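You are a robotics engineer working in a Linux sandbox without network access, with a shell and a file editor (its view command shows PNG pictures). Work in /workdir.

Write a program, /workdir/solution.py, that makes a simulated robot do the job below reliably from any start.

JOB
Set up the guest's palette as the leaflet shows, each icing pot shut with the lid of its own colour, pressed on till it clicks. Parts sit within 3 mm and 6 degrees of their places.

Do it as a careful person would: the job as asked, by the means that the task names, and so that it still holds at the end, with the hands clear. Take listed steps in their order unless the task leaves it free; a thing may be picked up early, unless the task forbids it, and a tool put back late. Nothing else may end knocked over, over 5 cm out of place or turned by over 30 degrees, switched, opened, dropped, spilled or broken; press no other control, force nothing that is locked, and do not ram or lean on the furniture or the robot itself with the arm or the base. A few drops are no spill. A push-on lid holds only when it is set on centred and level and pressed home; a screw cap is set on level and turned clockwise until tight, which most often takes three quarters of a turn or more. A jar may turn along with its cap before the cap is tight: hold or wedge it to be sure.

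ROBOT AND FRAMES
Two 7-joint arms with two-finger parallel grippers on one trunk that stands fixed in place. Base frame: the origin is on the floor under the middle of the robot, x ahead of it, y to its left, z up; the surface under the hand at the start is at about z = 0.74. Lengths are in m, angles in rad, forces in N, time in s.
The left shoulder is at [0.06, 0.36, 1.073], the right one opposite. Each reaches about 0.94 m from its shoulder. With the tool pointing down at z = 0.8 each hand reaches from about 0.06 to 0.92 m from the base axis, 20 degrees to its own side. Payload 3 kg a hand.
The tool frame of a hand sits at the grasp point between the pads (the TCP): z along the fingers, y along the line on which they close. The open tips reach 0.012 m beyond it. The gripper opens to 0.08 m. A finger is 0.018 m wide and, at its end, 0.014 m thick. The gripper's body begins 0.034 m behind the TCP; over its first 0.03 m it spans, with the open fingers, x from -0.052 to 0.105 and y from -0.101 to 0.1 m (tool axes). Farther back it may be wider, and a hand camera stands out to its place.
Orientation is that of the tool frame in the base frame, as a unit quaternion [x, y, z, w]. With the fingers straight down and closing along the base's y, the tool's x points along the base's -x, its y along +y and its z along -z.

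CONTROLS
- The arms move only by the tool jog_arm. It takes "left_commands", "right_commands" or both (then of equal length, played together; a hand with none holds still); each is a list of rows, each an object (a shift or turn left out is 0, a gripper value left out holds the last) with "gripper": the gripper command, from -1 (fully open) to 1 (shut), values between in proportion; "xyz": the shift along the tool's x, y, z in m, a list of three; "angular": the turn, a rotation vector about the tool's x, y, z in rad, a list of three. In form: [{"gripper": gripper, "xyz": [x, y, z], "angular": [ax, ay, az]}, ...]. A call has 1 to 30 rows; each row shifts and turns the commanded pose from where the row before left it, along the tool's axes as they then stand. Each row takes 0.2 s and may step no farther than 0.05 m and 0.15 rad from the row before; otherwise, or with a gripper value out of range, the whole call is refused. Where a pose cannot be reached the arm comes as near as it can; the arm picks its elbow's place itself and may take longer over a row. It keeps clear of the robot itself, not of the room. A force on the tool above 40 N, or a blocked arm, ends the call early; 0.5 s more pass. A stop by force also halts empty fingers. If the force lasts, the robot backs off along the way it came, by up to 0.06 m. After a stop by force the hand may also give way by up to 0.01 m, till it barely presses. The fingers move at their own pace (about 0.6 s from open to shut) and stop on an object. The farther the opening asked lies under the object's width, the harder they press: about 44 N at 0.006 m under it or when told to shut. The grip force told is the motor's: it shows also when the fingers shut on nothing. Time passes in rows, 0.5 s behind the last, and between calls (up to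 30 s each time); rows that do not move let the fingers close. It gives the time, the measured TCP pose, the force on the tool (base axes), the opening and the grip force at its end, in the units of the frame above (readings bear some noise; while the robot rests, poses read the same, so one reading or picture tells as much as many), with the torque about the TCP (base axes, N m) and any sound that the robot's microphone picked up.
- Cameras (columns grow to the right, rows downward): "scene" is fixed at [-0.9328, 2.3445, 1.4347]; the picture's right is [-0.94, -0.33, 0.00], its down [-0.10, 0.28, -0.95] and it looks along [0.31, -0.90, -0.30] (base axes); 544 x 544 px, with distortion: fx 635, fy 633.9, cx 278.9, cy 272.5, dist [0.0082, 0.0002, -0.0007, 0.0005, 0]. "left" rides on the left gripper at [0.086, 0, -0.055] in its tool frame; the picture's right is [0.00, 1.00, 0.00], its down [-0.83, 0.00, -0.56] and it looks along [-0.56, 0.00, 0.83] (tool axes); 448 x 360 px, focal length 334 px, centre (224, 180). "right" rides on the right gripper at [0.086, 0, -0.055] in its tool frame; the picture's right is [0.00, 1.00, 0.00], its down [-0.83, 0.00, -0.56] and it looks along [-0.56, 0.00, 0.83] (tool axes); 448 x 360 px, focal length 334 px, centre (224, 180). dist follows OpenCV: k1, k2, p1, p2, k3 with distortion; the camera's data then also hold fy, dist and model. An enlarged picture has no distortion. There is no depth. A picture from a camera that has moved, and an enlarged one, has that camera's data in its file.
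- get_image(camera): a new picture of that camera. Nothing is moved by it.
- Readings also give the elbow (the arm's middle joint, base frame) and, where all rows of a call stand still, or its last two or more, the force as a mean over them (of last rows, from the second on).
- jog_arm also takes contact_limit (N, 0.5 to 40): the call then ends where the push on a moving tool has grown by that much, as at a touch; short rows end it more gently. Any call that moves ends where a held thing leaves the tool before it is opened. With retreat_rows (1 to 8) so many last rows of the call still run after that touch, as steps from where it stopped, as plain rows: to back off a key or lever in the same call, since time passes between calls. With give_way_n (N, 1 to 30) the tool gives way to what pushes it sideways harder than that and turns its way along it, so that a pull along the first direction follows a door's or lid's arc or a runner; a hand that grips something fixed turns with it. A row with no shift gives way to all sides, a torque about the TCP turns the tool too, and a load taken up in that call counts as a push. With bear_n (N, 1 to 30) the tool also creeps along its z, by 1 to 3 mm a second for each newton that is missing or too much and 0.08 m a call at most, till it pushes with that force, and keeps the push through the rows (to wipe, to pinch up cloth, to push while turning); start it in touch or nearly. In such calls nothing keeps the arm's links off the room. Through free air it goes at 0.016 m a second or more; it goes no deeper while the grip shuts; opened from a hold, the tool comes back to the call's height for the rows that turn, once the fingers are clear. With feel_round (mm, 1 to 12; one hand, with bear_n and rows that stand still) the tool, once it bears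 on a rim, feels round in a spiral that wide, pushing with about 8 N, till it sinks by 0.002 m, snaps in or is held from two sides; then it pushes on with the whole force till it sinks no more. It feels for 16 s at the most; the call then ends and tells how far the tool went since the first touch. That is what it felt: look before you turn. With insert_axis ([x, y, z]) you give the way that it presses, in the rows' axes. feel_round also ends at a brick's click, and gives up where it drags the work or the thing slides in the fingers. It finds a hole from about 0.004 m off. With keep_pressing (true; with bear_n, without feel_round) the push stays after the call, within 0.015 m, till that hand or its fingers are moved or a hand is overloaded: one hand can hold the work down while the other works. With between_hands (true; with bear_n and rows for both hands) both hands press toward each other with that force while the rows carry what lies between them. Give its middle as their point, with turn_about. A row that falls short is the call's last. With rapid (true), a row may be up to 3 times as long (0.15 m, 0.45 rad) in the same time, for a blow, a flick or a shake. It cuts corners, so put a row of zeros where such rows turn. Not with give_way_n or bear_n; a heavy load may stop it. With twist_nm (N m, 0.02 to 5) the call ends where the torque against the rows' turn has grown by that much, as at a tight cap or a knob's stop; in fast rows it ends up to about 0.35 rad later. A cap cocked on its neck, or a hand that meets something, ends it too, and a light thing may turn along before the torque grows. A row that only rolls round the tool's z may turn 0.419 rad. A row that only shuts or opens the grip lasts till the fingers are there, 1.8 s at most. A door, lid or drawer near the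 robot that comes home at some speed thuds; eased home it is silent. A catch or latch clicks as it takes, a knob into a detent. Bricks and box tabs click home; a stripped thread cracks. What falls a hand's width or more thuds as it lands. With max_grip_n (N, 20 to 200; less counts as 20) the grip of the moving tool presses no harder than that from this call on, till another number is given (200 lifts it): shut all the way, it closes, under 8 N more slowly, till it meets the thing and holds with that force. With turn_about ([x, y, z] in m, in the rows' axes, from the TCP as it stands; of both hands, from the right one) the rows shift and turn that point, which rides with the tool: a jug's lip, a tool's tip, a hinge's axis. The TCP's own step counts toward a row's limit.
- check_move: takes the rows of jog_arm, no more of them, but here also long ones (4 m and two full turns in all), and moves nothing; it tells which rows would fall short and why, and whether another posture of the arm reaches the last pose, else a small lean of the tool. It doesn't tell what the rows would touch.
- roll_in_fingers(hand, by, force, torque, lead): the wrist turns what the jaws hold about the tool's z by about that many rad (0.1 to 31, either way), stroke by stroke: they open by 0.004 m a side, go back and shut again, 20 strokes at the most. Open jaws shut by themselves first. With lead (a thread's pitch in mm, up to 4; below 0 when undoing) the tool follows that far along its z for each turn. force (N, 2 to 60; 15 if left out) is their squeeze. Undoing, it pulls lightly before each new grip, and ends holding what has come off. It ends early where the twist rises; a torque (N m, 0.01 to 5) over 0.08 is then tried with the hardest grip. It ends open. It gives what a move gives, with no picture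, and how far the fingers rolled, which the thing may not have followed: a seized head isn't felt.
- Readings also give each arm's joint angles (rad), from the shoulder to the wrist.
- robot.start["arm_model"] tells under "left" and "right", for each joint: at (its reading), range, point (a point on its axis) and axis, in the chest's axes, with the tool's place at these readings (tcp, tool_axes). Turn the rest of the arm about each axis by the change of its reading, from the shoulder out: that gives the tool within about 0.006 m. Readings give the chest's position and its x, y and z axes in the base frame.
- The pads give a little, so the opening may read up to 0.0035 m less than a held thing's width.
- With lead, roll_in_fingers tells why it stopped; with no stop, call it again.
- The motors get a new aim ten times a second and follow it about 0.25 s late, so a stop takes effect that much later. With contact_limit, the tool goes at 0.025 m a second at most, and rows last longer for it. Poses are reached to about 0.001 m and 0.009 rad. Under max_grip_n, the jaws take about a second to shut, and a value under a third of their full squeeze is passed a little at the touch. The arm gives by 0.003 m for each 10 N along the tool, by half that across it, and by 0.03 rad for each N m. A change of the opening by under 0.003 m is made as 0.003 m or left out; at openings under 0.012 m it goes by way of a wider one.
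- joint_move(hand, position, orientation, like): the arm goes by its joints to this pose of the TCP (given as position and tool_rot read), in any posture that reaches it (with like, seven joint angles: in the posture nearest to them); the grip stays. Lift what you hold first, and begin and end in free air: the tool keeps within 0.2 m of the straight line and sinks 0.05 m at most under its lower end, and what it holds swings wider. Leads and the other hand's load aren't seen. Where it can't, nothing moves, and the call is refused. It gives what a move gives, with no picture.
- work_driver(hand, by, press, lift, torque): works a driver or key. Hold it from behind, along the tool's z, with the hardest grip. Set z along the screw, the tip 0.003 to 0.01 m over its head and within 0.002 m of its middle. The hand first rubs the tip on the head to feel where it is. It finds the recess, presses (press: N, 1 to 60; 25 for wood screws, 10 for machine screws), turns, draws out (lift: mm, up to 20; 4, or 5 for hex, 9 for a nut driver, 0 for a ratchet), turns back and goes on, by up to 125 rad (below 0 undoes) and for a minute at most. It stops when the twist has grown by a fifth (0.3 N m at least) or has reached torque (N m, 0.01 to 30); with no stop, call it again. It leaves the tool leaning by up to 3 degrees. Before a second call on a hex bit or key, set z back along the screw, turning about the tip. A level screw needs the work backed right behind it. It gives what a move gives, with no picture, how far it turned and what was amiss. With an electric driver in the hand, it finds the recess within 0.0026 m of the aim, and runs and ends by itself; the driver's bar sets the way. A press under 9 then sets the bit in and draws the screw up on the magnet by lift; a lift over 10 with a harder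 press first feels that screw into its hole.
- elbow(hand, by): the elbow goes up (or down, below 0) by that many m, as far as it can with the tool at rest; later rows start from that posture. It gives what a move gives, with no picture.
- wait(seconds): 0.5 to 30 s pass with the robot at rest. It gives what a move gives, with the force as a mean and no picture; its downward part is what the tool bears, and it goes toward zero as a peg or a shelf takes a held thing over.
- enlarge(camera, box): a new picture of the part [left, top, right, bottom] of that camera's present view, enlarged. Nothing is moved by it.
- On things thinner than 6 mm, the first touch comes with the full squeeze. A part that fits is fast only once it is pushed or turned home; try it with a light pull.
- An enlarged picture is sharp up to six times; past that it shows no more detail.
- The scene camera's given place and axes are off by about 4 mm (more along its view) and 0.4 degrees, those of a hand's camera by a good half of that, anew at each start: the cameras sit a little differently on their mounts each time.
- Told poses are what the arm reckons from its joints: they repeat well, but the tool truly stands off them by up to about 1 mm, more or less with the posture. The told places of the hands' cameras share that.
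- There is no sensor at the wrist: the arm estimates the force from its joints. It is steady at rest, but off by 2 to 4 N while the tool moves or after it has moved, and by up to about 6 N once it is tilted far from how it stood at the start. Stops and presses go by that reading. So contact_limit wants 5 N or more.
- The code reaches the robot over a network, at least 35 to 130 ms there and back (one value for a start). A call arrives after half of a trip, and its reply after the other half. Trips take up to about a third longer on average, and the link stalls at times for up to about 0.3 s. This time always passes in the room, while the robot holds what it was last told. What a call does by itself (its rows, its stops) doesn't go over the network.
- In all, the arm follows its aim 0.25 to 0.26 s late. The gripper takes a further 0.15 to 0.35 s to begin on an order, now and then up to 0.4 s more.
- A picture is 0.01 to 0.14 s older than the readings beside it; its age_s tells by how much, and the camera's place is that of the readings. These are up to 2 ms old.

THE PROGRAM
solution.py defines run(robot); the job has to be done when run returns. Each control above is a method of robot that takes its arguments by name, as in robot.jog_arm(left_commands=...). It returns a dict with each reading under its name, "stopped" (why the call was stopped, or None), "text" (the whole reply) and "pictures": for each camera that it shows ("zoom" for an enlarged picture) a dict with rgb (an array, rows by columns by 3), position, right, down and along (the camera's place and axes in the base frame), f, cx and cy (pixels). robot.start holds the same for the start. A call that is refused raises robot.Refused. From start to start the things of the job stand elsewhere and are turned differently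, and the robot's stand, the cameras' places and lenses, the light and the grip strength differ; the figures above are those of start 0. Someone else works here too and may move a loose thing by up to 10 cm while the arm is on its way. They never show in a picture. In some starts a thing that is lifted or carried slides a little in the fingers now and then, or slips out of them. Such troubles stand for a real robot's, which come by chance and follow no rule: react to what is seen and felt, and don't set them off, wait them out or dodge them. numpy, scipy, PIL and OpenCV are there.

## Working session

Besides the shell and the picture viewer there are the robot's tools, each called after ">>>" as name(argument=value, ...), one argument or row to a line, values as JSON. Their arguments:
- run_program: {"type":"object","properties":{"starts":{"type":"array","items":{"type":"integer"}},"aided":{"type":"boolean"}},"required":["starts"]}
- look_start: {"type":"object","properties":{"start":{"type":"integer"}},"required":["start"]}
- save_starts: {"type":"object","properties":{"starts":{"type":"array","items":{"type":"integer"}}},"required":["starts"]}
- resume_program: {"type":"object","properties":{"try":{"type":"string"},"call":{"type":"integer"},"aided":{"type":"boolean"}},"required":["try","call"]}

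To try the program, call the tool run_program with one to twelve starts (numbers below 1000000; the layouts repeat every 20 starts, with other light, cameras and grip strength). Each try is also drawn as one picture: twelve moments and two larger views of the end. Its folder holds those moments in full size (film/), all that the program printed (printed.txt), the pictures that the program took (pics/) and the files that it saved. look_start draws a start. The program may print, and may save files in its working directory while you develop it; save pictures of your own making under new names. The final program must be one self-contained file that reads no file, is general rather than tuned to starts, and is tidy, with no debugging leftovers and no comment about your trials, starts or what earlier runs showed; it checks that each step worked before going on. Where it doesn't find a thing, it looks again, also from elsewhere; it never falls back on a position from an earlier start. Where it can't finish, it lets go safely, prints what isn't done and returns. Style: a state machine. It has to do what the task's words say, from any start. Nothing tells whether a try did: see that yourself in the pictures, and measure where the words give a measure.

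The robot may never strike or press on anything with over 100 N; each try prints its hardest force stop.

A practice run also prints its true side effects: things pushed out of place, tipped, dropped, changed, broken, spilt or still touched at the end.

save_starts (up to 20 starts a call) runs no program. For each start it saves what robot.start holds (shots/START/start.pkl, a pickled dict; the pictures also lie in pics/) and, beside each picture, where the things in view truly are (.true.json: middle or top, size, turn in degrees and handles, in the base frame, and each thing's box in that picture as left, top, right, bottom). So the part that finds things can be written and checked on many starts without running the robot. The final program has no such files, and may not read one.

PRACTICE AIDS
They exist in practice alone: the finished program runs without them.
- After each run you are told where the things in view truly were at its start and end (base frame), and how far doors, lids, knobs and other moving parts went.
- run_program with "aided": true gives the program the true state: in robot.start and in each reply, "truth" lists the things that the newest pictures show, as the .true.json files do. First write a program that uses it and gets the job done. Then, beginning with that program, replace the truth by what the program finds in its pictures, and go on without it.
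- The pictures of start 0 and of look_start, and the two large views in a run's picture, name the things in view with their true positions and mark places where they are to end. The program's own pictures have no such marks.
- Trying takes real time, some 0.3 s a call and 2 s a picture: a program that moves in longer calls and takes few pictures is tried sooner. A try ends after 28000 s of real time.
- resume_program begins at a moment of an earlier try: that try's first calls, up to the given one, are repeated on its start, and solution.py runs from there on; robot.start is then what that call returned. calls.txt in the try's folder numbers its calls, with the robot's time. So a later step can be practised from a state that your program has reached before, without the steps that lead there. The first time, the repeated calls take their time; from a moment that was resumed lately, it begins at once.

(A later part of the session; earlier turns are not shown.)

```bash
        pose = search(palette, palette.pose, views, grid(steps, steps, [0], [0], [0], [-0.03, 0, 0.03]), 2 * MM, columns)
        pose = fit(palette, pose, views, (5 * MM, 5 * MM, 0, 0, 0, 0.03), (3 * MM, 1.5 * MM, MM), columns)
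        share, count = support(palette, pose, views, columns)
        if share < 0.45 or count < 25:
            return False
        self.scene.set_palette(pose)
        return True

    def refind_palette(self, views):
        """Finds the palette in the views even if it has been moved; tells whether it is there."""
        if self.track_palette(*views):
            return True
        pose = spot_palette(self.scene.palette, views, self.scene.part_columns())
        if pose:
            self.scene.set_palette(pose)
        return bool(pose)

    def inspect(self, pose, reach):
        """Finds the part standing near the pose, under the hand; turns the hand for a second view if need be."""
        scene, part, hand = self.scene, self.part, self.hand
        views, home = [hand.look()], hand.aim

        def check(views):
            return check_standing(part, pose.p[:2], pose.p[2], views, scene.occluders(part), reach)[0]

        found = None if part.kind == "brush" else check(views)
        for angle in () if found else (1.0, -1.0, 0.6, -0.6):
            aside = home.swung(angle, pose.p)
            way = hand.line(home, aside, 0.02, 0.12)
            if hand.reaches(aside) and clearances(scene, way, hand.opening, part).min() > 10 * MM:
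                hand.move(aside)
                views.append(hand.look())
                hand.move(home)
                break
        return found or check(views) or check(views[1:]), views

    def accept(self, pose):
        """Counts the part as done if, seen in that pose, it is in its seat as it should be."""
        part, mark = self.part, UP * 20 * MM
        needs_fitting = part.kind == "lid" or isinstance(part, FlatBrush)
        if (length(pose.apply(mark) - self.scene.seat(part).apply(mark)) > 3 * MM or pose.lean > 0.1
                or needs_fitting and part not in self.fitted):
            return False
        self.scene.set_seated(part, True)
        print(f"The {part} is in place.")
        return True

    # ------------------------------------------------------------ choosing and finding a part

    def next_part(self):
        self.part = next((part for part in self.scene.parts.values() if not part.seated), None)
        if not self.part:
            return State.FINAL_CHECK
        return State.PLAN if self.part.pose else State.SEARCH

    def search(self):
        """Looks for the part, standing or fallen, round its last place and else all over the table."""
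        scene, part = self.scene, self.part
        places = [np.r_[part.pose.p[:2], TABLE]] if part.pose else []
        for place in places + [scene.mat + [x, y, 0] for x, y in self.STATIONS]:
            views = self.look_round(place, 0.45)
            self.refind_palette(views)
            self.refind_neighbours(place, views)
            part.pose = self.pick_out(place, views)
            if part.pose:
                scene.note_block()
                scene.forget_clutter(part)
                return State.NEXT_PART if self.accept(part.pose) else State.PLAN
        raise Stuck(f"The {part} is nowhere to be seen.")

    def refind_neighbours(self, place, views):
        """Follows the parts that stand near the place, in case they have been pushed."""
        scene = self.scene
        for each in scene.parts.values():
            if each is not self.part and each.pose and not each.seated and length(each.pose.p - place) < 0.15:
                pose, columns = each.pose, scene.occluders(each)
                found = check_standing(each, pose.p[:2], pose.p[2], views, columns, 14 * MM)[0]
                found = found or spot_standing(each, scene.floor(each), views, columns)
                each.pose = Pose(found.p, found.R @ turn_z(pose.yaw - found.yaw)) if found else pose

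    def pick_out(self, place, views):
        """Looks closely at all that resembles the part in the views, the nearest first; gives its pose or None."""
        scene, part = self.scene, self.part
        columns = scene.part_columns(part)
        standing = spot_standing(part, scene.floor(part), views, scene.occluders(part))
        if standing and part.kind == "brush":
            return standing
        hearts = [standing.apply(UP * part.heart)] if standing else []
        for heart in sorted(lumps(part, views, place, columns), key=lambda heart: length(heart - place)):
            pose, weight = pose_near(part, heart, views, columns)
            if weight > 1.2:
                hearts.append(pose.apply(UP * part.heart))
        for heart in sorted(hearts, key=lambda heart: length(heart - place) + 0.3 * scene.in_clutter(heart)):
            part.pose = Pose(heart - UP * part.heart)
            pose = identify(part, heart, self.look_round(heart, 0.26), columns, scene.levels(part))
            if pose:
                return pose
        return None

    def plan(self):
        """Chooses hand and grip: to the seat if the part stands and a hand reaches both, else aside at first."""
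        scene, part = self.scene, self.part
        for aside in (False, True) if scene.stands(part) else (True,):
            plans = [plan for hand in self.hands for plan in plans_for(scene, hand, part, aside)]
            for plan in sorted(plans, key=lambda plan: plan.cost):
                hand = plan.hand
                self.use(hand)
                if hand.is_wound_up():
                    self.fly(hand, Pose([*scene.mat[:2], SAFE_HEIGHT], tool_axes(0)))
                pick, place = (pose @ plan.grip.hold.inverse() for pose in (plan.pick, plan.place))
                over_pick, over_place = (pose.shifted(UP * self.HOVER) for pose in (pick, place))
                if hand.can_follow([over_pick, pick, over_pick, over_place, place]):
                    self.chosen = plan
                    return State.APPROACH
        print(f"No hand has a clear way to take the {part}.")
        return State.SEARCH

    # ------------------------------------------------------------ taking it

    def approach(self):
        """Goes over the part and finds its exact place."""
        scene, part, plan, hand = self.scene, self.part, self.chosen, self.hand
        if not self.travel((plan.pick @ plan.grip.hold.inverse()).shifted(UP * self.HOVER), plan.grip.opening):
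            hand.failures[part] += 1
            self.fly(hand, hand.rest)
            return State.PLAN
        if not scene.stands(part):
            views, columns = [hand.look()], scene.part_columns(part)
            plan.pick = fit(part, plan.pick, views, (MM, MM, MM, 0.01, 0.01, 0), (3 * MM, *CLOSE_WINDOWS), columns)
            share, count = support(part, plan.pick, views, columns)
            return State.GRASP if share > 0.4 or count < 12 else State.SEARCH
        pose, _ = self.inspect(part.pose, 14 * MM)
        if not pose:
            return State.SEARCH
        if self.accept(pose):
            return State.NEXT_PART
        moved = length(pose.p - part.pose.p)
        part.pose = pose @ Pose(R=turn_z(part.pose.yaw - pose.yaw))
        plan.pick = Pose(upright(part, part.pose).p, plan.pick.R)
        return State.GRASP if moved < 5 * MM else State.PLAN

    def grasp(self):
        part, plan, hand, grip = self.part, self.chosen, self.hand, self.chosen.grip
        stood = self.scene.stands(part)
        grasp = hand.aim_for(plan.pick @ grip.hold.inverse())
        above = min(plan.pick.apply(part.points())[:, 2].max() - grasp.p[2] + 20 * MM, self.HOVER)
        if hand.move(grasp.shifted(UP * self.HOVER), grasp.shifted(UP * above), step=0.03):
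            hand.move(grasp, contact_limit=self.TOUCH)
        if length(hand.pose.p - grasp.p) > 3.5 * MM:
            print(f"The fingers didn't get round the {part}.")
            hand.failures[part] += 1
            hand.rise(self.HOVER, step=0.02)
            return State.SEARCH
        hand.set_opening(0.0, max_grip_n=part.squeeze)
        if not hand.holds(grip.width):
            print(f"The {part} is not between the fingers as it should be.")
            edgewise = isinstance(part, FlatBrush) and stood and hand.opening > grip.width
            hand.set_opening(grip.opening + 4 * MM)
            hand.rise(self.HOVER, step=0.02)
            if edgewise:
                part.pose = part.pose @ Pose(R=turn_z(np.pi / 3))
            return State.PLAN if edgewise else State.SEARCH
        part.pose = Pose((hand.pose.inverse() @ plan.pick).p * [1, 0, 1], grip.hold.R)
        part.holder, hand.load = hand, part
        self.fitted.discard(part)
        if part.kind != "brush":
            self.note_hold(stood)
        hand.rise(36 * MM if part.kind == "brush" and stood else 20 * MM, step=0.02)
        return State.CARRY

    def note_hold(self, stands):
        """Measures how the part, not yet lifted, sits in the shut fingers, and keeps its looks."""
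        part, columns, view = self.part, self.scene.occluders(self.part), self.hand.look()
        if stands:
            part.pose = fit(part, part.pose, [view], (MM, 0.5 * MM, 0, 0, 0, 0), (3 * MM, *CLOSE_WINDOWS), columns)
        self.likeness = Likeness(part, view, columns)

    def track_load(self, view):
        """Finds how the part lies in the fingers by now; tells whether it has slid much."""
        part, before = self.part, self.part.pose
        if part.kind != "brush":
            part.pose = self.likeness.hold_in(view)
        elif tilt_of(part.pose) < 0.7:
            pose = search(part, part.pose, [view], grid([0], [0], [0], [0], np.arange(-30, 31) * 0.01, [0]), MM)
            pose = fit(part, pose, [view], (0, 0, 0, 0.005, 0.02, 0), CLOSE_WINDOWS)
            if support(part, pose, [view])[0] > 0.6:
                part.pose = pose
        return length(part.pose.p - before.p) > 4 * MM or (before.inverse() @ part.pose).lean > 0.06

    def lost(self):
        """The part has slipped out of the fingers: backs away to look for it."""
        part, hand = self.part, self.hand
        part.pose, part.holder, hand.load, hand.slipped = Pose([*hand.pose.p[:2], TABLE]), None, None, False
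        print(f"The {part} has slipped out of the fingers.")
        hand.rise(self.HOVER, step=0.02)
        return State.SEARCH

    # ------------------------------------------------------------ setting it in

    def goal(self):
        """Where the held part's foot is to go, and the height at which it first meets something there."""
        if self.chosen.aside and self.part.kind != "brush":
            return self.chosen.place.p, self.chosen.place.p[2]
        return self.scene.seat(self.part).p, self.scene.seat_top(self.part)

    def tool_over(self, place, height):
        return Pose([*place[:2], height], self.chosen.place.R) @ self.part.pose.inverse()

    def height_left(self):
        return (self.hand.pose @ self.part.pose).p[2] - self.target[2]

    def carry(self):
        """Takes the part over its seat or, if it can't be set in as it is held, over a free spot."""
        scene, part, plan, hand = self.scene, self.part, self.chosen, self.hand
        if hand.is_empty():
            return State.LOST
        for plan.aside in (True,) if plan.aside else (False, True):
            places = places_for(scene, hand, part, part.pose, plan.grip.width, plan.aside)
            if places:
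                _, plan.place = min(places, key=lambda way: way[0] + 30 * length(way[1].p - plan.place.p)
                                    + 3 * length(turn_vector(way[1].R @ plan.place.R.T)))
                place, top = self.goal()
                over = self.tool_over(place, top + (25 if part.kind == "brush" else 40) * MM)
                return State.AIM if self.travel(over) else State.CARRY
        raise Stuck(f"There is no clear way to set the {part} down.")

    def follow_palette(self):
        """The palette isn't where it was: looks for it from higher up."""
        hand, views = self.hand, []
        for shift in ([0, 0, 0.08], [0, 0.06, 0.04], [0, -0.12, 0], [-0.08, 0.06, 0.06]):
            hand.move(hand.within_reach(hand.aim.shifted(shift)), step=0.03)
            views.append(hand.look())
            if hand.is_empty() or self.refind_palette(views):
                return State.CARRY
        raise Stuck("The palette is nowhere to be seen.")

    def aim(self):
        """Brings the part's foot just over its goal, judging both from the same picture."""
        scene, part, plan, hand = self.scene, self.part, self.chosen, self.hand
        view = hand.look()
        if self.track_load(view):
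            return State.CARRY
        if not self.track_palette(view) and not plan.aside:
            return State.FOLLOW_PALETTE
        self.target, top = self.goal()
        if part.kind == "lid" and not plan.aside:
            pot = scene.parts["pot", part.colour]
            pose, _ = check_standing(pot, pot.pose.p[:2], pot.pose.p[2], [view], scene.occluders(pot), 2 * MM)
            if pose:
                self.target = self.target + pose.p - pot.pose.p
        probe = self.PROBES[self.misses[part] % len(self.PROBES)]
        self.target = self.target + turn_z(plan.place.yaw) @ [*probe, 0.0] * MM
        for clearance in (6 * MM, 2.5 * MM):
            aim = hand.aim_for(self.tool_over(self.target, top + clearance))
            level = Pose([*aim.p[:2], max(aim.p[2], hand.aim.p[2])], aim.R)
            if not hand.move(level, aim, step=0.015, contact_limit=self.TOUCH):
                return State.MISSED
        return State.PRESS if part.kind == "lid" and not plan.aside else State.INSERT

    def insert(self):
        hand, aside = self.hand, self.chosen.aside and self.part.kind != "brush"
        hand.rise(-self.height_left() - (3 if aside else 0.3) * MM, step=0.0025, contact_limit=self.TOUCH)
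        depth = self.goal()[1] - self.target[2]
        if hand.is_empty() or self.height_left() > max(0.4 * depth, 4 * MM):
            return State.MISSED
        if self.part.kind == "brush" and not self.chosen.aside:
            self.fitted.add(self.part)
        return State.RELEASE

    def press(self):
        """Eases the lid on in small steps, in which it centres the pot, and presses till it clicks."""
        part, hand = self.part, self.hand
        hand.heard, unloaded = "", hand.force[2]
        for _ in range(20):
            entering = self.height_left() > 4 * MM
            if hand.is_empty() or hand.force[2] - unloaded > (8 if entering else 30):
                break
            if self.height_left() < -5 * MM:
                print(f"The {part} meets no pot.")
                self.scene.set_seated(self.scene.parts["pot", part.colour], False)
                self.chosen.aside = True
                break
            hand.rise(-1.5 * MM if entering else -2.5 * MM)
            if "snap" in hand.heard or "click" in hand.heard:
                self.fitted.add(part)
                return State.RELEASE
        return State.MISSED

    def missed(self):
        """The part didn't go in: backs off for another aim or, after several, to take it anew."""
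        part, plan, hand = self.part, self.chosen, self.hand
        if hand.is_empty():
            return State.LOST
        early = (hand.pose @ part.pose).p[2] - self.goal()[1]
        if part.kind == "brush" and 2.5 * MM < early < 20 * MM:
            part.pose = part.pose @ Pose(-UP * early)
        self.misses[part] += 1
        plan.aside |= part.kind != "brush" and self.misses[part] >= 5
        hand.move(hand.pose.shifted(UP * (15 * MM + max(0, -early))), step=0.01)
        return State.CARRY

    def release(self):
        part, plan, hand = self.part, self.chosen, self.hand
        hand.set_opening(release_for(part, plan.grip.width))
        part.pose, part.holder, hand.load = Pose([*self.target[:2], self.goal()[0][2]], plan.place.R), None, None
        hand.move(Pose([*hand.aim.p[:2], hand.pose.p[2] + self.HOVER], hand.aim.R), step=0.02)
        hand.slipped, self.misses[part] = False, 0
        if not plan.aside:
            return State.VERIFY
        if part.pose.lean > 1:
            return State.SEARCH
        if part.kind != "brush":
            part.pose = Pose([*part.pose.p[:2], TABLE])
        elif plan.grip.width > part.width:
            part.pose = part.pose @ Pose(R=turn_z(np.pi / 2))
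        return State.NEXT_PART

    def verify(self):
        pose, views = self.inspect(self.part.pose, 4 * MM)
        if self.track_palette(*views) and pose and self.accept(pose):
            return State.NEXT_PART
        print(f"The {self.part} is not seen in its place.")
        return State.SEARCH

    # ------------------------------------------------------------ ending

    def final_check(self):
        """Looks the palette over; a part that doesn't show in its seat is looked for anew."""
        scene = self.scene
        views = self.look_round(scene.palette.pose.p, 0.33)
        self.refind_palette(views)
        for part in scene.parts.values():
            seat = scene.seat(part).p
            if part.kind != "pot" and not self.visits[State.FINAL_CHECK, part]:
                if not check_standing(part, seat[:2], seat[2], views, scene.occluders(part), 2 * MM)[0]:
                    print(f"The {part} is no longer seen in its place.")
                    self.visits[State.FINAL_CHECK, part] += 1
                    scene.set_seated(part, False)
                    self.part = part
                    return State.SEARCH
        return State.WITHDRAW

    def give_up(self):
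        """Sets down what is held, gently, on a free spot if there is one."""
        hand = self.hand
        if hand.load and not hand.is_empty():
            part = hand.load
            for spot in free_spots(self.scene, part):
                over = Pose([*spot.p[:2], hand.aim.p[2]], hand.aim.R)
                if hand.reaches(over) and self.travel(over):
                    break
            lowest = (hand.pose @ part.pose).apply(part.points())[:, 2].min()
            hand.rise(TABLE - lowest - 2 * MM, step=0.005, contact_limit=self.TOUCH)
            hand.set_opening(release_for(part, hand.opening))
            hand.rise(self.HOVER, step=0.02)
        hand.load = None
        return State.WITHDRAW

    def withdraw(self):
        self.use(None)
        return State.END


def run(robot):
    Job(robot).run()
E
python - <<'E'
from ed import *
sub(E,'''    def forget_clutter''','''    def in_clutter(self, point):
        return self.clutter.query(point)[0] < 15 * MM

    def forget_clutter''')
T='tail.py'
between(T,"            p=self.chosen; log(","        if name=='approach'",'''            p=self.chosen; log(f"  plan {p.hand.side} cost {p.cost:.2f} tilt {np.degrees(tilt_of(p.grip.hold)):.0f} yaw {np.degrees(p.pick.yaw):.0f} {np.degrees(p.place.yaw):.0f} lean {np.degrees(p.pick.lean):.0f} {np.degrees(p.place.lean):.0f} at {mm(self.part.pose.p)} aside {p.aside and mm(p.place.p)} grip {mm(p.grip.hold.inverse().p)} open {p.grip.opening-p.grip.width:.3f}")
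        if name=='search' and self.part.pose: log('  found',mm(self.part.pose.p),_cmp(self.part,self.part.pose))
''')
sub(T,"log('  seen',_cmp(self.part,self.part.pose))","log('  seen',_cmp(self.part,self.chosen.pick))")
sub(T,"def _fh2(self):","def _fh2(self,st):"); sub(T,"_fh(self);","_fh(self,st);")
sub(T,"def _tp2(self,view):\n","def _tp2(self,*views):\n    view=views[0]\n"); sub(T,"ok=_tp(self,view)","ok=_tp(self,*views)")
sub(T,"Job.MOST_VISITS=10","Job.MOST_VISITS=16")
sub('tv.py',"sc.palette.pose=Pose(*d['pal'])","sc.set_palette(Pose(*d['pal']))")
sub('tv.py',"    sc.block=d['block']\n","    sc.block=d['block']\n        if os.path.exists(s.dir+'/clutter.npy'): sc.clutter=cKDTree(np.load(s.dir+'/clutter.npy'))\n")
sub('tv.py',"import pickle\n","import pickle,os\n")
E
cat > t_any.py <<'E'
from tv import *
import sys,time
class Rb:
    def __init__(s,n): s.start=pickle.load(open(f'shots/{n}/start.pkl','rb'))
for run in sys.argv[1].split(','):
    R,D=drops(run); rb=Rb(int(run[-2:])); hs=[Hand(rb,'left'),Hand(rb,'right')]
    for d in D:
        if len(sys.argv)>2 and d['key'][0] not in sys.argv[2]: continue
        t=d['true']; c=np.array(t['centre']); t0=time.time()
        W=[R.get(n) for n in d['near']]; sc,p=W[0][1:]; near=[w[0] for w in W]; sc.block=sc.block[:2]
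        cols=sc.part_columns(p)
        a=np.radians(t['tilt'])
        L=lumps(p,near,c,cols); h=min(L,key=lambda h:length(h-c)) if L else c-UP*.02
        pose=identify(p,h,near,cols,sc.levels(p))
        s=f"{run[-2:]} {p} tilt {t['tilt']}"
        if pose:
            s+=f" err {np.round((pose.apply(UP*p.height/2)-c)*1e3,1)} {np.degrees(pose.lean):.0f} ev {evidence(p,pose,near,cols):.1f} {time.time()-t0:.0f}s"; t0=time.time()
            p.pose=pose
            P=sorted([q for h in hs for q in plans_for(sc,h,p,not sc.stands(p))],key=lambda q:q.cost)
            if P: q=P[0]; s+=f" | {len(P)} {q.hand.side} {q.cost:.1f} rel {np.degrees(tilt_of(q.grip.hold)):.0f} pick {180-np.degrees((q.pick@q.grip.hold.inverse()).lean):.0f} place {180-np.degrees((q.place@q.grip.hold.inverse()).lean):.0f} lean {np.degrees(q.place.lean):.0f} tcp {np.round(q.grip.hold.inverse().p*1e3)} m {(q.grip.opening-q.grip.width)*1e3:.0f}"
        print(s,f"{time.time()-t0:.0f}s",flush=True)
E
python build.py tail.py; python -m pyflakes core.py 2>/dev/null; (python t_any.py 017_start12,017_start15 > o1.txt 2>&1 &  python t_any.py 017_start13,017_start16 > o2.txt 2>&1; wait); cat o1.txt o2.txt | tail -40
```

```text
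12 yellow pot tilt 0 err [ 0.1 -0.1  0. ] 0 ev 4.9 3s | 24 left 3.1 rel 0 pick 0 place 0 lean 0 tcp [ 0.  0. 29.] m 13 1s
12 white shaker tilt 88 err [ 1.5  0.6 -1.7] 88 ev 6.4 3s | 15 right 6.9 rel 70 pick 18 place 59 lean 11 tcp [ 2.  0. 51.] m 11 7s
12 teal lid tilt 20 err [ 0.6  0.2 -1.1] 20 ev 5.3 2s 3s
12 black shaker tilt 84 err [ 1.7 -0.6 -2.7] 84 ev 3.8 3s | 27 right 7.2 rel 70 pick 14 place 59 lean 11 tcp [ 2.  0. 51.] m 11 8s
12 green pot tilt 90 err [ 0.8  0.3 -1. ] 92 ev 3.5 3s | 22 right 9.9 rel 80 pick 19 place 51 lean 29 tcp [ 8.  0. 23.] m 11 6s
12 pink lid tilt 20 err [ 0.3 -0.4 -0.4] 19 ev 5.2 3s | 12 right 8.9 rel -40 pick 21 place 26 lean 14 tcp [-4.  0. 10.] m 11 8s
12 red brush tilt 100 err [-0.2 -1.  -0.2] 100 ev 5.9 6s 2s
12 blue brush tilt 80 err [-0.1 -1.2  0.1] 79 ev 6.8 6s | 18 left 8.7 rel 70 pick 12 place 70 lean 0 tcp [  6.   0. 111.] m 11 4s
15 pink pot tilt 0 err [-0.8  1.   1.2] 4 ev 4.9 3s | 24 left 3.1 rel 0 pick 0 place 0 lean 0 tcp [ 0.  0. 29.] m 13 2s
15 white shaker tilt 89 err [-0.8  0.4 -1.1] 88 ev 5.9 4s | 25 right 6.7 rel 80 pick 8 place 69 lean 11 tcp [ 2.  0. 50.] m 11 11s
15 black shaker tilt 89 err [-0.1  0.9 -1.4] 90 ev 3.8 4s | 24 right 7.5 rel 80 pick 10 place 69 lean 11 tcp [ 2.  0. 50.] m 11 12s
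15 orange lid tilt 0 err [0.5 0.4 0.5] 0 ev 4.4 3s | 8 left 7.0 rel -12 pick 12 place 12 lean 0 tcp [-2.  0. 16.] m 13 0s
15 red brush tilt 0 err [ 0.1 -0.8 -0. ] 0 ev 2.7 6s | 6 left 0.6 rel 0 pick 0 place 0 lean 0 tcp [ 0.  0. 98.] m 18 0s
15 blue brush tilt 0 err [-0.5  0.5 -0.8] 0 ev 3.5 6s | 6 left 0.0 rel 0 pick 0 place 0 lean 0 tcp [  0.   0. 109.] m 18 1s
13 teal pot tilt 0 err [ 0.  -1.1  0. ] 0 ev 4.7 3s | 24 right 3.2 rel 0 pick 0 place 0 lean 0 tcp [ 0.  0. 29.] m 13 1s
13 white shaker tilt 89 err [-0.  -0.2 -1.3] 90 ev 5.2 4s 2s
13 purple lid tilt 14 err [-0.5 -0.7 -1.3] 14 ev 3.8 3s | 2 right 10.0 rel -40 pick 26 place 26 lean 14 tcp [-5.  0. 12.] m 11 5s
13 black shaker tilt 84 err [-0.8 -0.3 -2.9] 86 ev 2.8 4s | 17 left 6.6 rel 70 pick 16 place 59 lean 11 tcp [ 2.  0. 51.] m 11 5s
13 green pot tilt 98 err [-1.1 -0.1 -0.9] 100 ev 5.3 2s | 27 right 9.2 rel -60 pick 40 place 31 lean 29 tcp [-2.  0. 23.] m 11 7s
13 yellow lid tilt 24 err [-1.3 -0.6 -0.2] 19 ev 3.7 3s | 6 left 11.1 rel 60 pick 41 place 40 lean 20 tcp [5. 0. 9.] m 11 8s
13 red brush tilt 97 err [-1.4 -0.2 -0.5] 98 ev 6.1 6s | 3 left 11.4 rel 90 pick 8 place 90 lean 0 tcp [ 6.  0. 70.] m 11 2s
13 blue brush tilt 0 err [-1.5 -0.8  0.5] 0 ev 2.7 6s | 6 right 0.0 rel 0 pick 0 place 0 lean 0 tcp [  0.   0. 109.] m 18 0s
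16 orange pot tilt 90 err [ 0.  -0.6 -0.2] 90 ev 4.8 3s | 20 left 8.2 rel 80 pick 10 place 51 lean 29 tcp [ 2.  0. 22.] m 11 7s
16 white shaker tilt 54 err [ 0.5 -0.9 -1.2] 54 ev 5.8 4s | 23 right 10.2 rel 50 pick 4 place 40 lean 10 tcp [ 7.  0. 55.] m 11 5s
16 purple lid tilt 5 err [ 0.4  0.3 -0.4] 17 ev 5.3 3s | 6 right 13.3 rel -40 pick 28 place 26 lean 14 tcp [-5.  0. 12.] m 11 7s
16 black shaker tilt 74 err [ 0.1 -1.2 -2.2] 74 ev 3.9 4s | 18 left 10.1 rel 70 pick 4 place 59 lean 11 tcp [ 8.  0. 53.] m 11 7s
16 teal pot tilt 90 err [-0.6  0.5 -0.5] 92 ev 4.6 3s 1s
16 green lid tilt 0 err [-0.2 -1.  -0.2] 6 ev 4.3 2s 8s
16 red brush tilt 90 err [-0.3 -0.1  1.3] 89 ev 4.1 6s 2s
16 blue brush tilt 0 err [-0.6 -1.3 -3. ] 0 ev 3.0 5s | 6 left 0.0 rel 0 pick 0 place 0 lean 0 tcp [  0.   0. 109.] m 18 0s
```

```bash
cd /workdir && wc -l src/*.py && cat src/a_head.py && cat src/f_hand.py
```

```text
  120 src/a_head.py
  496 src/b_vision.py
  191 src/c_find.py
   39 src/d_stereo.py
  115 src/e_scene.py
  346 src/f_hand.py
  534 src/g_job.py
 1841 total
"""Sets up the guest's palette: icing pots, their lids, the shakers and the brushes.

The hand cameras find every thing by fitting its known shape to the edges in the
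pictures. A state machine then takes the parts one by one in the leaflet's order.
Lengths are in m, angles in rad and forces in N, unless a name says otherwise.
"""
import collections
import enum
import itertools

import cv2
import numpy as np
from scipy import ndimage
from scipy.interpolate import CubicSpline
from scipy.spatial import cKDTree
from scipy.spatial.transform import Rotation

MM = 0.001
TABLE = 0.74
BOARD = 3.5 * MM                    # thickness of the palette
UP = np.array([0.0, 0.0, 1.0])

# The leaflet: its steps in their order, and the wells in the palette's frame (mm).
STEPS = (
    [("pot", colour) for colour in ("green", "pink", "yellow", "teal", "orange", "purple")]
    + [("lid", colour) for colour in ("teal", "orange", "purple", "green", "pink", "yellow")]
    + [("shaker", "white"), ("shaker", "black"), ("brush", "red"), ("brush", "blue")]
)
WELLS = {   # colour: x, y, outer radius, height of the rim over the table
    "yellow": (26.6, 80.7, 23.3, 14.7), "pink": (86.0, 58.5, 23.3, 14.7), "green": (120.8, 8.5, 23.3, 14.7),
    "purple": (98.1, -48.0, 23.3, 14.7), "orange": (43.1, -77.5, 23.3, 14.7), "teal": (-20.4, -82.4, 23.3, 14.7),
    "black": (39.9, 17.8, 18.5, 17.4), "white": (14.0, -29.2, 18.5, 17.4),
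    "red": (-116.8, -32.7, 11.8, 33.8), "blue": (-77.7, -62.6, 10.2, 33.8),
}
OUTLINE = (
    (151.6, 10.0), (145.3, 39.7), (124.1, 71.6), (82.4, 98.5), (30.0, 111.3), (-20.0, 112.9), (-62.3, 103.5),
    (-93.6, 86.3), (-106.8, 57.4), (-98.7, 31.8), (-89.5, 16.4), (-85.2, 3.8), (-89.4, -6.9), (-102.5, -9.2),
    (-120.1, -6.0), (-138.6, -5.6), (-148.4, -11.3), (-150.8, -22.5), (-144.0, -47.6), (-120.0, -77.0),
    (-75.7, -102.7), (-20.1, -113.0), (37.9, -107.5), (95.1, -84.8), (129.1, -55.3), (146.2, -22.3),
)
THUMB_HOLE = (
    (-12.0, 31.0), (-17.9, 18.4), (-35.0, 11.5), (-51.7, 16.3), (-57.5, 28.0), (-50.5, 40.9), (-34.0, 46.8),
    (-18.6, 42.7),
)

# Hue (degrees) and chroma in CIE Lab, white-balanced and scaled to one lightness.
TINTS = {
    "pink": (10, 38), "orange": (65, 60), "yellow": (95, 61), "green": (126, 49), "teal": (193, 33),
    "purple": (320, 44), "red": (28, 72), "blue": (281, 46), "wood": (79, 19.5), "bristle": (60, 50),
}
ICINGS = ("green", "pink", "yellow", "teal", "orange", "purple")


# ---------------------------------------------------------------- geometry

def turn(vector):
    return Rotation.from_rotvec(vector).as_matrix()


def turn_z(angle):
    return turn([0.0, 0.0, angle])


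def turn_vector(matrix):
    return Rotation.from_matrix(matrix).as_rotvec()


def length(vectors):
    return np.linalg.norm(vectors, axis=-1)


def unit(vectors):
    return vectors / (length(vectors)[..., None] + 1e-12)


def wrap(angle):
    return (angle + np.pi) % (2 * np.pi) - np.pi


def grid(*axes):
    """All combinations of the values given for each axis, one to a row."""
    return np.stack(np.meshgrid(*axes, indexing="ij"), -1).reshape(-1, len(axes))


class Pose:
    """A rigid placement: position p and axes R."""

    def __init__(self, p=(0.0, 0.0, 0.0), R=np.eye(3)):
        self.p, self.R = np.array(p, float), np.array(R, float)

    def __matmul__(self, other):
        return Pose(self.p + self.R @ other.p, self.R @ other.R)

    def inverse(self):
        return Pose(-self.R.T @ self.p, self.R.T)

    def apply(self, points):
        return np.asarray(points) @ self.R.T + self.p

    def shifted(self, shift):
        return Pose(self.p + shift, self.R)

    def nudged(self, change, pivot=(0.0, 0.0, 0.0)):
        """Turned about the pivot by change[3:] and shifted by change[:3], all in its own frame."""
        R = turn(change[3:])
        return self @ Pose(change[:3] + pivot - R @ pivot, R)

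    def swung(self, angle, about):
        """Turned about the vertical through a point."""
        return Pose(about, turn_z(angle)) @ self.shifted(-about)

    @property
    def yaw(self):
        return np.arctan2(self.R[1, 0], self.R[0, 0])

    @property
    def lean(self):
        return np.arccos(np.clip(self.R[2, 2], -1.0, 1.0))


# ---------------------------------------------------------------- the hands

FULL_OPENING = 0.08
SAFE_HEIGHT = 1.08                      # a hand this high clears all that stands on the table
FINGERS_DOWN = np.diag([-1.0, 1.0, -1.0])


def tool_axes(yaw, tilt=0.0):
    """Fingers down and closing level. At yaw 0 the camera is on the robot's side; a tilt above 0 raises it."""
    return turn_z(yaw) @ turn([0.0, tilt, 0.0]) @ FINGERS_DOWN


def finger_points(opening):
    half = opening / 2 / MM
    one = np.vstack([grid([-10, 0, 10], half + np.array([0, 7, 14]), [13])]
                    + [grid([-10, 0, 10], [half + thick], [z]) for z, thick in ((2, 14), (-8, 14), (-21, 20))])
    return np.vstack([one, one * [1, -1, 1]]) * MM


def hand_points():
    """Points on the gripper's body, its camera, the box opposite, and the wrist."""
    across, angles = np.linspace(-103, 103, 19), np.linspace(0, 2 * np.pi, 16, endpoint=False)
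    wrist = [[58 * np.cos(a), 58 * np.sin(a), z] for a in angles for z in (-110, -150, -200, -250)]
    return np.vstack([grid([-22, 0, 22], across, [-34]), grid([-32, 32], across, [-60, -100]),
                      grid([0], [-103, 103], [-60, -100]), grid([45, 57], [-12, 0, 12], [-50]),
                      grid([70, 83, 96, 110], [-14, 0, 14], [-45]), grid([110], [-14, 0, 14], [-65, -85]),
                      grid([-54, -42], [-24, -12, 0, 12, 24], [-45]), grid([-54], [-24, 0, 24], [-81]), wrist]) * MM


class Hand:
    """One arm with its gripper and camera."""

    BODY = hand_points()

    def __init__(self, robot, side):
        self.robot, self.side, self.sign = robot, side, 1 if side == "left" else -1
        self.shoulder = np.array(robot.start["chest position"]) + [0.06, 0.36 * self.sign, 0.0]
        self.rest = Pose([0.28, 0.6 * self.sign, SAFE_HEIGHT + 0.02], tool_axes(0))
        self.heard, self.slipped = "", False
        self.read(robot.start)
        self.aim = self.pose
        self.told_mount = self.pose.inverse() @ camera_pose(robot.start["pictures"][side])
        self.mount = self.told_mount
        self.load = None
        self.failures = collections.Counter()       # how often it didn't get to each part

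    def read(self, reply):
        rotation = Rotation.from_quat(reply[f"{self.side}_tool_rot"])
        self.pose = Pose(reply[f"{self.side}_position"], rotation.as_matrix())
        self.opening = reply[f"{self.side}_gripper_width"]
        self.squeeze = reply[f"{self.side}_finger_force"]
        self.force = np.array(reply[f"{self.side}_contact_force"])
        self.joints = reply[f"{self.side}_joint angles"]
        self.heard += str(reply.get("heard") or "")
        self.slipped |= "left the tool" in (reply["stopped"] or "")

    def heading(self, pose):
        offset = pose.p - self.shoulder
        return np.arctan2(offset[1], offset[0])

    def twist(self, pose):
        """The wrist's turn from the middle of its range."""
        yaw = np.arctan2(-pose.R[0, 1], pose.R[1, 1])
        return wrap(yaw - self.heading(pose) + self.sign * np.pi / 4)

    def stretch(self, pose):
        """The distance from the shoulder to the wrist joint."""
        along = pose.R[:, 2]
        offset = pose.p - 0.207 * along - self.shoulder
        return length(offset - 0.088 * unit(offset - (offset @ along) * along))

    def reaches(self, pose, slack=0.0):
        """Whether the pose is within the arm's range, and clear of the other arm at rest."""
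        other_arm = np.array([self.shoulder, self.rest.p])[:, None, :2] * [1, -1]
        apart = length(other_arm - pose.apply([0 * UP, -0.2 * UP])[:, :2]).min(1)
        return (0.224 - slack < self.stretch(pose) < 0.703 + slack and abs(self.twist(pose)) < 2.45 + 15 * slack
                and np.all(apart + slack > [0.26, 0.32]))

    def effort(self, pose):
        """How near the pose comes to the arm's limits, and how far it lies on the other arm's side."""
        stretch = self.stretch(pose)
        return (0.25 * (self.twist(pose) - self.sign * 0.5) ** 2 + 30 * max(0, stretch - 0.66)
                + 50 * max(0, 0.26 - stretch) + 5 * max(0, -self.sign * pose.p[1] - 0.1))

    def within_reach(self, pose):
        """The pose, drawn toward the shoulder or pushed away from it as far as needed."""
        outward = 5 * MM * unit((pose.p - self.shoulder) * [1, 1, 0])
        for _ in range(100):
            stretch = self.stretch(pose)
            if 0.23 < stretch < 0.705:
                break
            pose = pose.shifted(outward if stretch < 0.5 else -outward)
        return pose

    def is_wound_up(self):
        """Whether the upper arm or the forearm has rolled far from the posture that has the elbow on top."""
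        return max(abs(self.joints[2]), abs(self.joints[4])) > 1.3

    def line(self, start, end, step, angle):
        """Poses on the way from start to end, easing in and out, with the wrist kept within its range."""
        swing = self.twist(end) + self.heading(end) - self.twist(start) - self.heading(start)
        rest = turn_vector(turn_z(-swing) @ end.R @ start.R.T)
        count = np.ceil(1.3 * max(length(end.p - start.p) / step, length(rest) / angle + abs(swing) / angle, 0.1))
        shares = np.arange(1, count + 1) / count
        shares -= 0.3 * np.sin(2 * np.pi * shares) / (2 * np.pi)
        return [Pose(start.p + s * (end.p - start.p), turn_z(s * swing) @ turn(s * rest) @ start.R) for s in shares]

    def way(self, start, stops, step, angle):
        return [pose for pair in itertools.pairwise([start, *stops]) for pose in self.line(*pair, step, angle)]

    @staticmethod
    def rows(start, poses):
        steps = [before.inverse() @ after for before, after in itertools.pairwise([start, *poses])]
        return [{"xyz": step.p.tolist(), "angular": turn_vector(step.R).tolist()} for step in steps]

    def jog(self, rows, **limits):
        """Plays the rows; tells whether they ran to their end."""
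        reply = self.robot.jog_arm(**{f"{self.side}_commands": rows}, **limits)
        self.read(reply)
        if reply["stopped"] or "out of reach" in reply["text"]:
            self.aim = self.pose
            return False
        return True

    def move(self, *stops, step=0.048, opening=None, **limits):
        """Moves straight from stop to stop; tells whether nothing ended the move early."""
        poses = self.way(self.aim, stops, step, 0.145)
        rows = self.rows(self.aim, poses)
        if opening is not None:
            rows[0]["gripper"] = 1 - 2 * opening / FULL_OPENING
        if not all(self.jog(rows[first:first + 30], **limits) for first in range(0, len(rows), 30)):
            return False
        return self.settle(poses[-1])

    def swing_to(self, pose):
        """Goes to the pose by the joints, which also brings the elbow back on top; for free air only."""
        posture = [-self.sign * self.heading(pose), -0.3, 0.0, 2.4, 0.0, 1.0, self.sign * self.twist(pose) - np.pi / 4]
        try:
            self.read(self.robot.joint_move(hand=self.side, position=pose.p.tolist(), like=list(map(float, posture)),
                                            orientation=Rotation.from_matrix(pose.R).as_quat().tolist()))
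        except self.robot.Refused:
            return self.move(pose)
        return self.settle(pose)

    def settle(self, pose):
        """Takes the pose as the aim, unless the hand has stayed far from it."""
        self.aim = pose
        near = self.arrived(15 * MM, 0.1)
        if not near:
            self.aim = self.pose
        return near

    def rise(self, height, **options):
        return self.move(self.aim.shifted(UP * height), **options)

    def aim_for(self, pose):
        """What to aim at to get to the pose, given how far the hand stands off its present aim."""
        return Pose(pose.p + self.aim.p - self.pose.p, pose.R @ self.pose.R.T @ self.aim.R)

    def arrived(self, distance=4 * MM, angle=0.03):
        return length(self.pose.p - self.aim.p) < distance and length(turn_vector(self.pose.R.T @ self.aim.R)) < angle

    def can_follow(self, stops):
        """Asks the robot whether it reaches the stops one after the other."""
        rows = self.rows(self.aim, self.way(self.aim, stops, 0.5, 1.5))
        return "every row is in reach" in self.robot.check_move(**{f"{self.side}_commands": rows})["text"]

    def set_opening(self, opening, **limits):
        return self.jog([{"gripper": 1 - 2 * opening / FULL_OPENING}], **limits)

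    def holds(self, width):
        return -4 * MM < self.opening - width < 1.2 * MM and self.squeeze > 5

    def is_empty(self):
        return self.slipped or self.opening < 2 * MM

    def look(self):
        return View(self.robot.get_image(camera=self.side)["pictures"][self.side], self)

    def camera_at(self, place, yaw, slant):
        """The pose that puts the camera at the place, looking that far from straight down."""
        along = self.told_mount.R[:, 2]
        axes = tool_axes(yaw, np.arctan2(-along[0], along[2]) - slant)
        return Pose(place - axes @ self.told_mount.p, axes)


# ---------------------------------------------------------------- planning

SPINS = [Pose(R=turn_z(angle)) for angle in np.radians(np.arange(0, 360, 7.5))]
TILTS = np.radians([0, -12, 12, -22, 24, -30, 36, 50])

# hold: the part's pose in the tool frame; width: the part's, between the pads; opening: the jaws', round it
Grip = collections.namedtuple("Grip", "hold width opening strain")


def clearances(scene, poses, opening, *but, load=()):
    """For each pose of a hand, with the points of its load, how near it comes to an obstacle."""
    body = len(Hand.BODY)
    shape = np.vstack([Hand.BODY, finger_points(opening), np.reshape(load, (-1, 3))])
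    points = np.array([pose.apply(shape) for pose in poses]).reshape(len(poses), len(shape), 3)
    gaps = np.minimum(scene.gap(points, *but).min(1), points[:, :body, 2].min(1) - TABLE - BOARD)
    return np.where(scene.height_over_floor(points[:, body:]).min(1) > -0.5 * MM, gaps, -1.0)


def route(scene, hand, end, opening):
    """Stops that lead the hand to the end: straight up, across as low as is clear, and straight down."""
    start, front, part = hand.aim, scene.palette.pose.p - [0.05, 0.0, 0.0], hand.load
    load = part.pose.apply(part.points()) if part else ()
    for z in np.arange(max(start.p[2], end.p[2]), 1.02, 0.015):
        first, last = Pose([*start.p[:2], z], start.R), Pose([*end.p[:2], z], end.R)
        detour = [Pose([*front[:2], z], pose.R) for pose in (start, end)]
        for stops in ([last], [*detour, last]):
            poses = hand.way(first, stops, 0.02, 0.12)
            if (all(hand.reaches(pose, 9 * MM) for pose in poses)
                    and clearances(scene, [first, *poses], opening, part, load=load).min() > 14 * MM):
                return [first, *stops, end]
    high = max(SAFE_HEIGHT + (part.grip_at if part else 0), start.p[2], end.p[2])
    return [hand.within_reach(Pose([*pose.p[:2], high], pose.R)) for pose in (start, end)] + [end]


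def hold_for(tilt, height, depth):
    """The hold of a tool that is tilted so against the part's axis and meets it at that height, so far past the TCP."""
    axes = tool_axes(0, tilt)
    return Pose(UP * height - depth * axes[:, 2], axes).inverse()


def tilt_of(hold):
    return np.arctan2(hold.R[0, 2], -hold.R[2, 2])


def upright_grips(part):
    """The grips for a part that stands. A lid is taken with the fingertips."""
    opening = part.width + (18 if part.kind == "brush" else 13) * MM
    for tilt in TILTS:
        hold, strain = hold_for(tilt, part.grip_at, 0.0), 7 * abs(tilt)
        if part.kind == "lid":
            height = part.grip_at + 9 * MM * abs(np.sin(tilt)) - 4 * MM * (1 - np.cos(tilt))
            hold, strain = hold_for(tilt, height, 8 * MM), 2 * strain
        yield [Grip(hold, part.width, opening, strain + 0.5 * (tilt != 0))]


def fallen_grips(part):
    """The grips for a part that lies or leans, in groups that differ only in depth and opening."""
    for (height, width), tilt in itertools.product(np.array(part.other_grips) * MM, np.radians(range(-180, 180, 10))):
        if abs(abs(tilt) - part.pose.lean) > 0.9:
            continue
        left_over = max(0, abs(tilt) - part.steady)
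        strain = 4 * left_over * (1 if tilt > 0 else 1.5) + 20 * (part.other_grips[0][0] * MM - height)
        holds = [(hold_for(tilt, height, depth * MM), depth) for depth in (2, 6, 8.5)]
        yield [Grip(hold, width, width + margin * MM, strain + 0.03 * depth ** 2 + 0.7 * (11 - margin))
               for hold, depth in holds for margin in (11, 6) if hold.apply(part.points())[:, 2].min() > -31 * MM]


def stance(part, hold):
    """How the part, held so, is set on the table: leaning as much as spares the tool its tilt, or else lying."""
    tilt = tilt_of(hold)
    lean = np.clip(np.clip(tilt, -0.45, 0.7) - tilt, -part.steady, part.steady)
    if abs(tilt + lean) > 1.45:
        lean = -np.sign(tilt) * np.pi / 2
    return Pose().nudged(np.array([0, 0, 0, 0, lean, 0]), np.array([np.sign(lean) * part.girth, 0, 0]))


def free_spots(scene, part):
    """Places on the mat round the palette with room for the part, the roomiest first."""
    places = scene.mat + grid(np.arange(-0.16, 0.17, 0.04), np.arange(-0.28, 0.29, 0.04), [0])
    room = np.minimum(scene.gap(places + UP * 5 * MM, part), scene.palette.gap(places))
    merit = room - 0.1 * length(places - [0.4, 0.0, TABLE])
    return [Pose(places[i]) for i in np.argsort(-merit) if room[i] > part.radius + 12 * MM][:20]


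def rate(scene, hand, part, poses, hold, opening, load=()):
    """The poses in which the hand can hold the part so, each with its cost, the best first."""
    from_part = hold.inverse()
    ways = [(pose, pose @ from_part) for pose in poses]
    ways = [(pose, tool) for pose, tool in ways if abs(tool.R[2, 1]) < 0.27 and tool.R[2, 2] < 0.05
            and hand.reaches(tool) and hand.reaches(tool.shifted(UP * 0.06))]
    on_its_pot = part.kind == "lid" and length(poses[0].p - scene.seat(part).p) < 15 * MM
    but = [part, scene.parts["pot", part.colour]] if on_its_pot else [part]
    gaps = clearances(scene, [tool for _, tool in ways], opening, *but, load=load)
    rated = [(0.03 * max(0, 15 - gap / MM) ** 2 + hand.effort(tool), pose)
             for (pose, tool), gap in zip(ways, gaps) if gap > 2 * MM]
    return sorted(rated, key=lambda way: way[0])


def spun(part, pose, freely):
    """The poses that look the same as this one."""
    return [pose @ spin for spin in SPINS[::24 if isinstance(part, FlatBrush) and not freely else 1]]


def release_for(part, width):
    return width + (13 if part.kind == "brush" else 7) * MM


def places_for(scene, hand, part, hold, width, aside):
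    """How the hand can set the part down: in its seat or, to take it anew, aside. A brush only stands in its seat."""
    opening = release_for(part, width)
    if part.kind == "brush" or not aside:
        return rate(scene, hand, part, spun(part, scene.seat(part), aside), hold, opening)
    leaning = stance(part, hold)
    poses = [spot @ spin @ leaning for spot in free_spots(scene, part) for spin in SPINS[::3]]
    places = rate(scene, hand, part, poses, hold, opening, hold.apply(part.points())) if poses else []
    places = [(cost + 6 * length(pose.p - [0.4, 0.0, TABLE]) + 8 * (pose.lean > 1), pose) for cost, pose in places]
    return sorted(places, key=lambda place: place[0])


class Plan:
    """Which hand takes a part with which grip, and the part's poses where it is picked up and set down."""

    def __init__(self, cost, hand, grip, pick, place, aside):
        self.cost, self.hand, self.grip, self.pick, self.place, self.aside = cost, hand, grip, pick, place, aside


def picks_for(scene, hand, part, grips):
    """The best of the grips, and the poses in which it can take the part, with their costs."""
    stands = scene.stands(part)
    poses = spun(part, upright(part, part.pose) if stands else part.pose, not stands)
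    options = [(grip, rate(scene, hand, part, poses, grip.hold, grip.opening)) for grip in grips]
    for grip, picks in options:
        picks[:] = [(cost + grip.strain + 5 * (not stands) * (np.pi - (pose @ grip.hold.inverse()).lean), pose)
                    for cost, pose in picks]
        picks.sort(key=lambda pick: pick[0])
    return min([option for option in options if option[1]], key=lambda option: option[1][0][0], default=None)


def upright(part, pose):
    """The upright pose that is gripped at the same point."""
    return Pose(pose.apply(UP * part.grip_at) - UP * part.grip_at, turn_z(pose.yaw))


def plans_for(scene, hand, part, aside):
    """A few ways for the hand to bring the part to its seat, or aside."""
    groups = upright_grips(part) if scene.stands(part) else fallen_grips(part)
    options = filter(None, (picks_for(scene, hand, part, grips) for grips in groups))
    bias = 0.6 * (length(hand.pose.p - hand.rest.p) < 0.02) + 3 * hand.failures[part]
    plans = []
    for grip, picks in sorted(options, key=lambda option: option[1][0][0]):
        if sum(plan.cost < picks[0][0] + bias for plan in plans) >= 3 or len(plans) >= 15:
            break
        places = places_for(scene, hand, part, grip.hold, grip.width, aside)[:48]
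        pairs = [(pick_cost + place_cost + 0.15 * abs(wrap(pick.yaw - place.yaw)), pick, place)
                 for (pick_cost, pick), (place_cost, place) in itertools.product(picks, places)]
        pairs.sort(key=lambda pair: pair[0])
        plans += [Plan(cost + bias, hand, grip, pick, place, aside) for cost, pick, place in pairs[:120:40]]
    return plans
```

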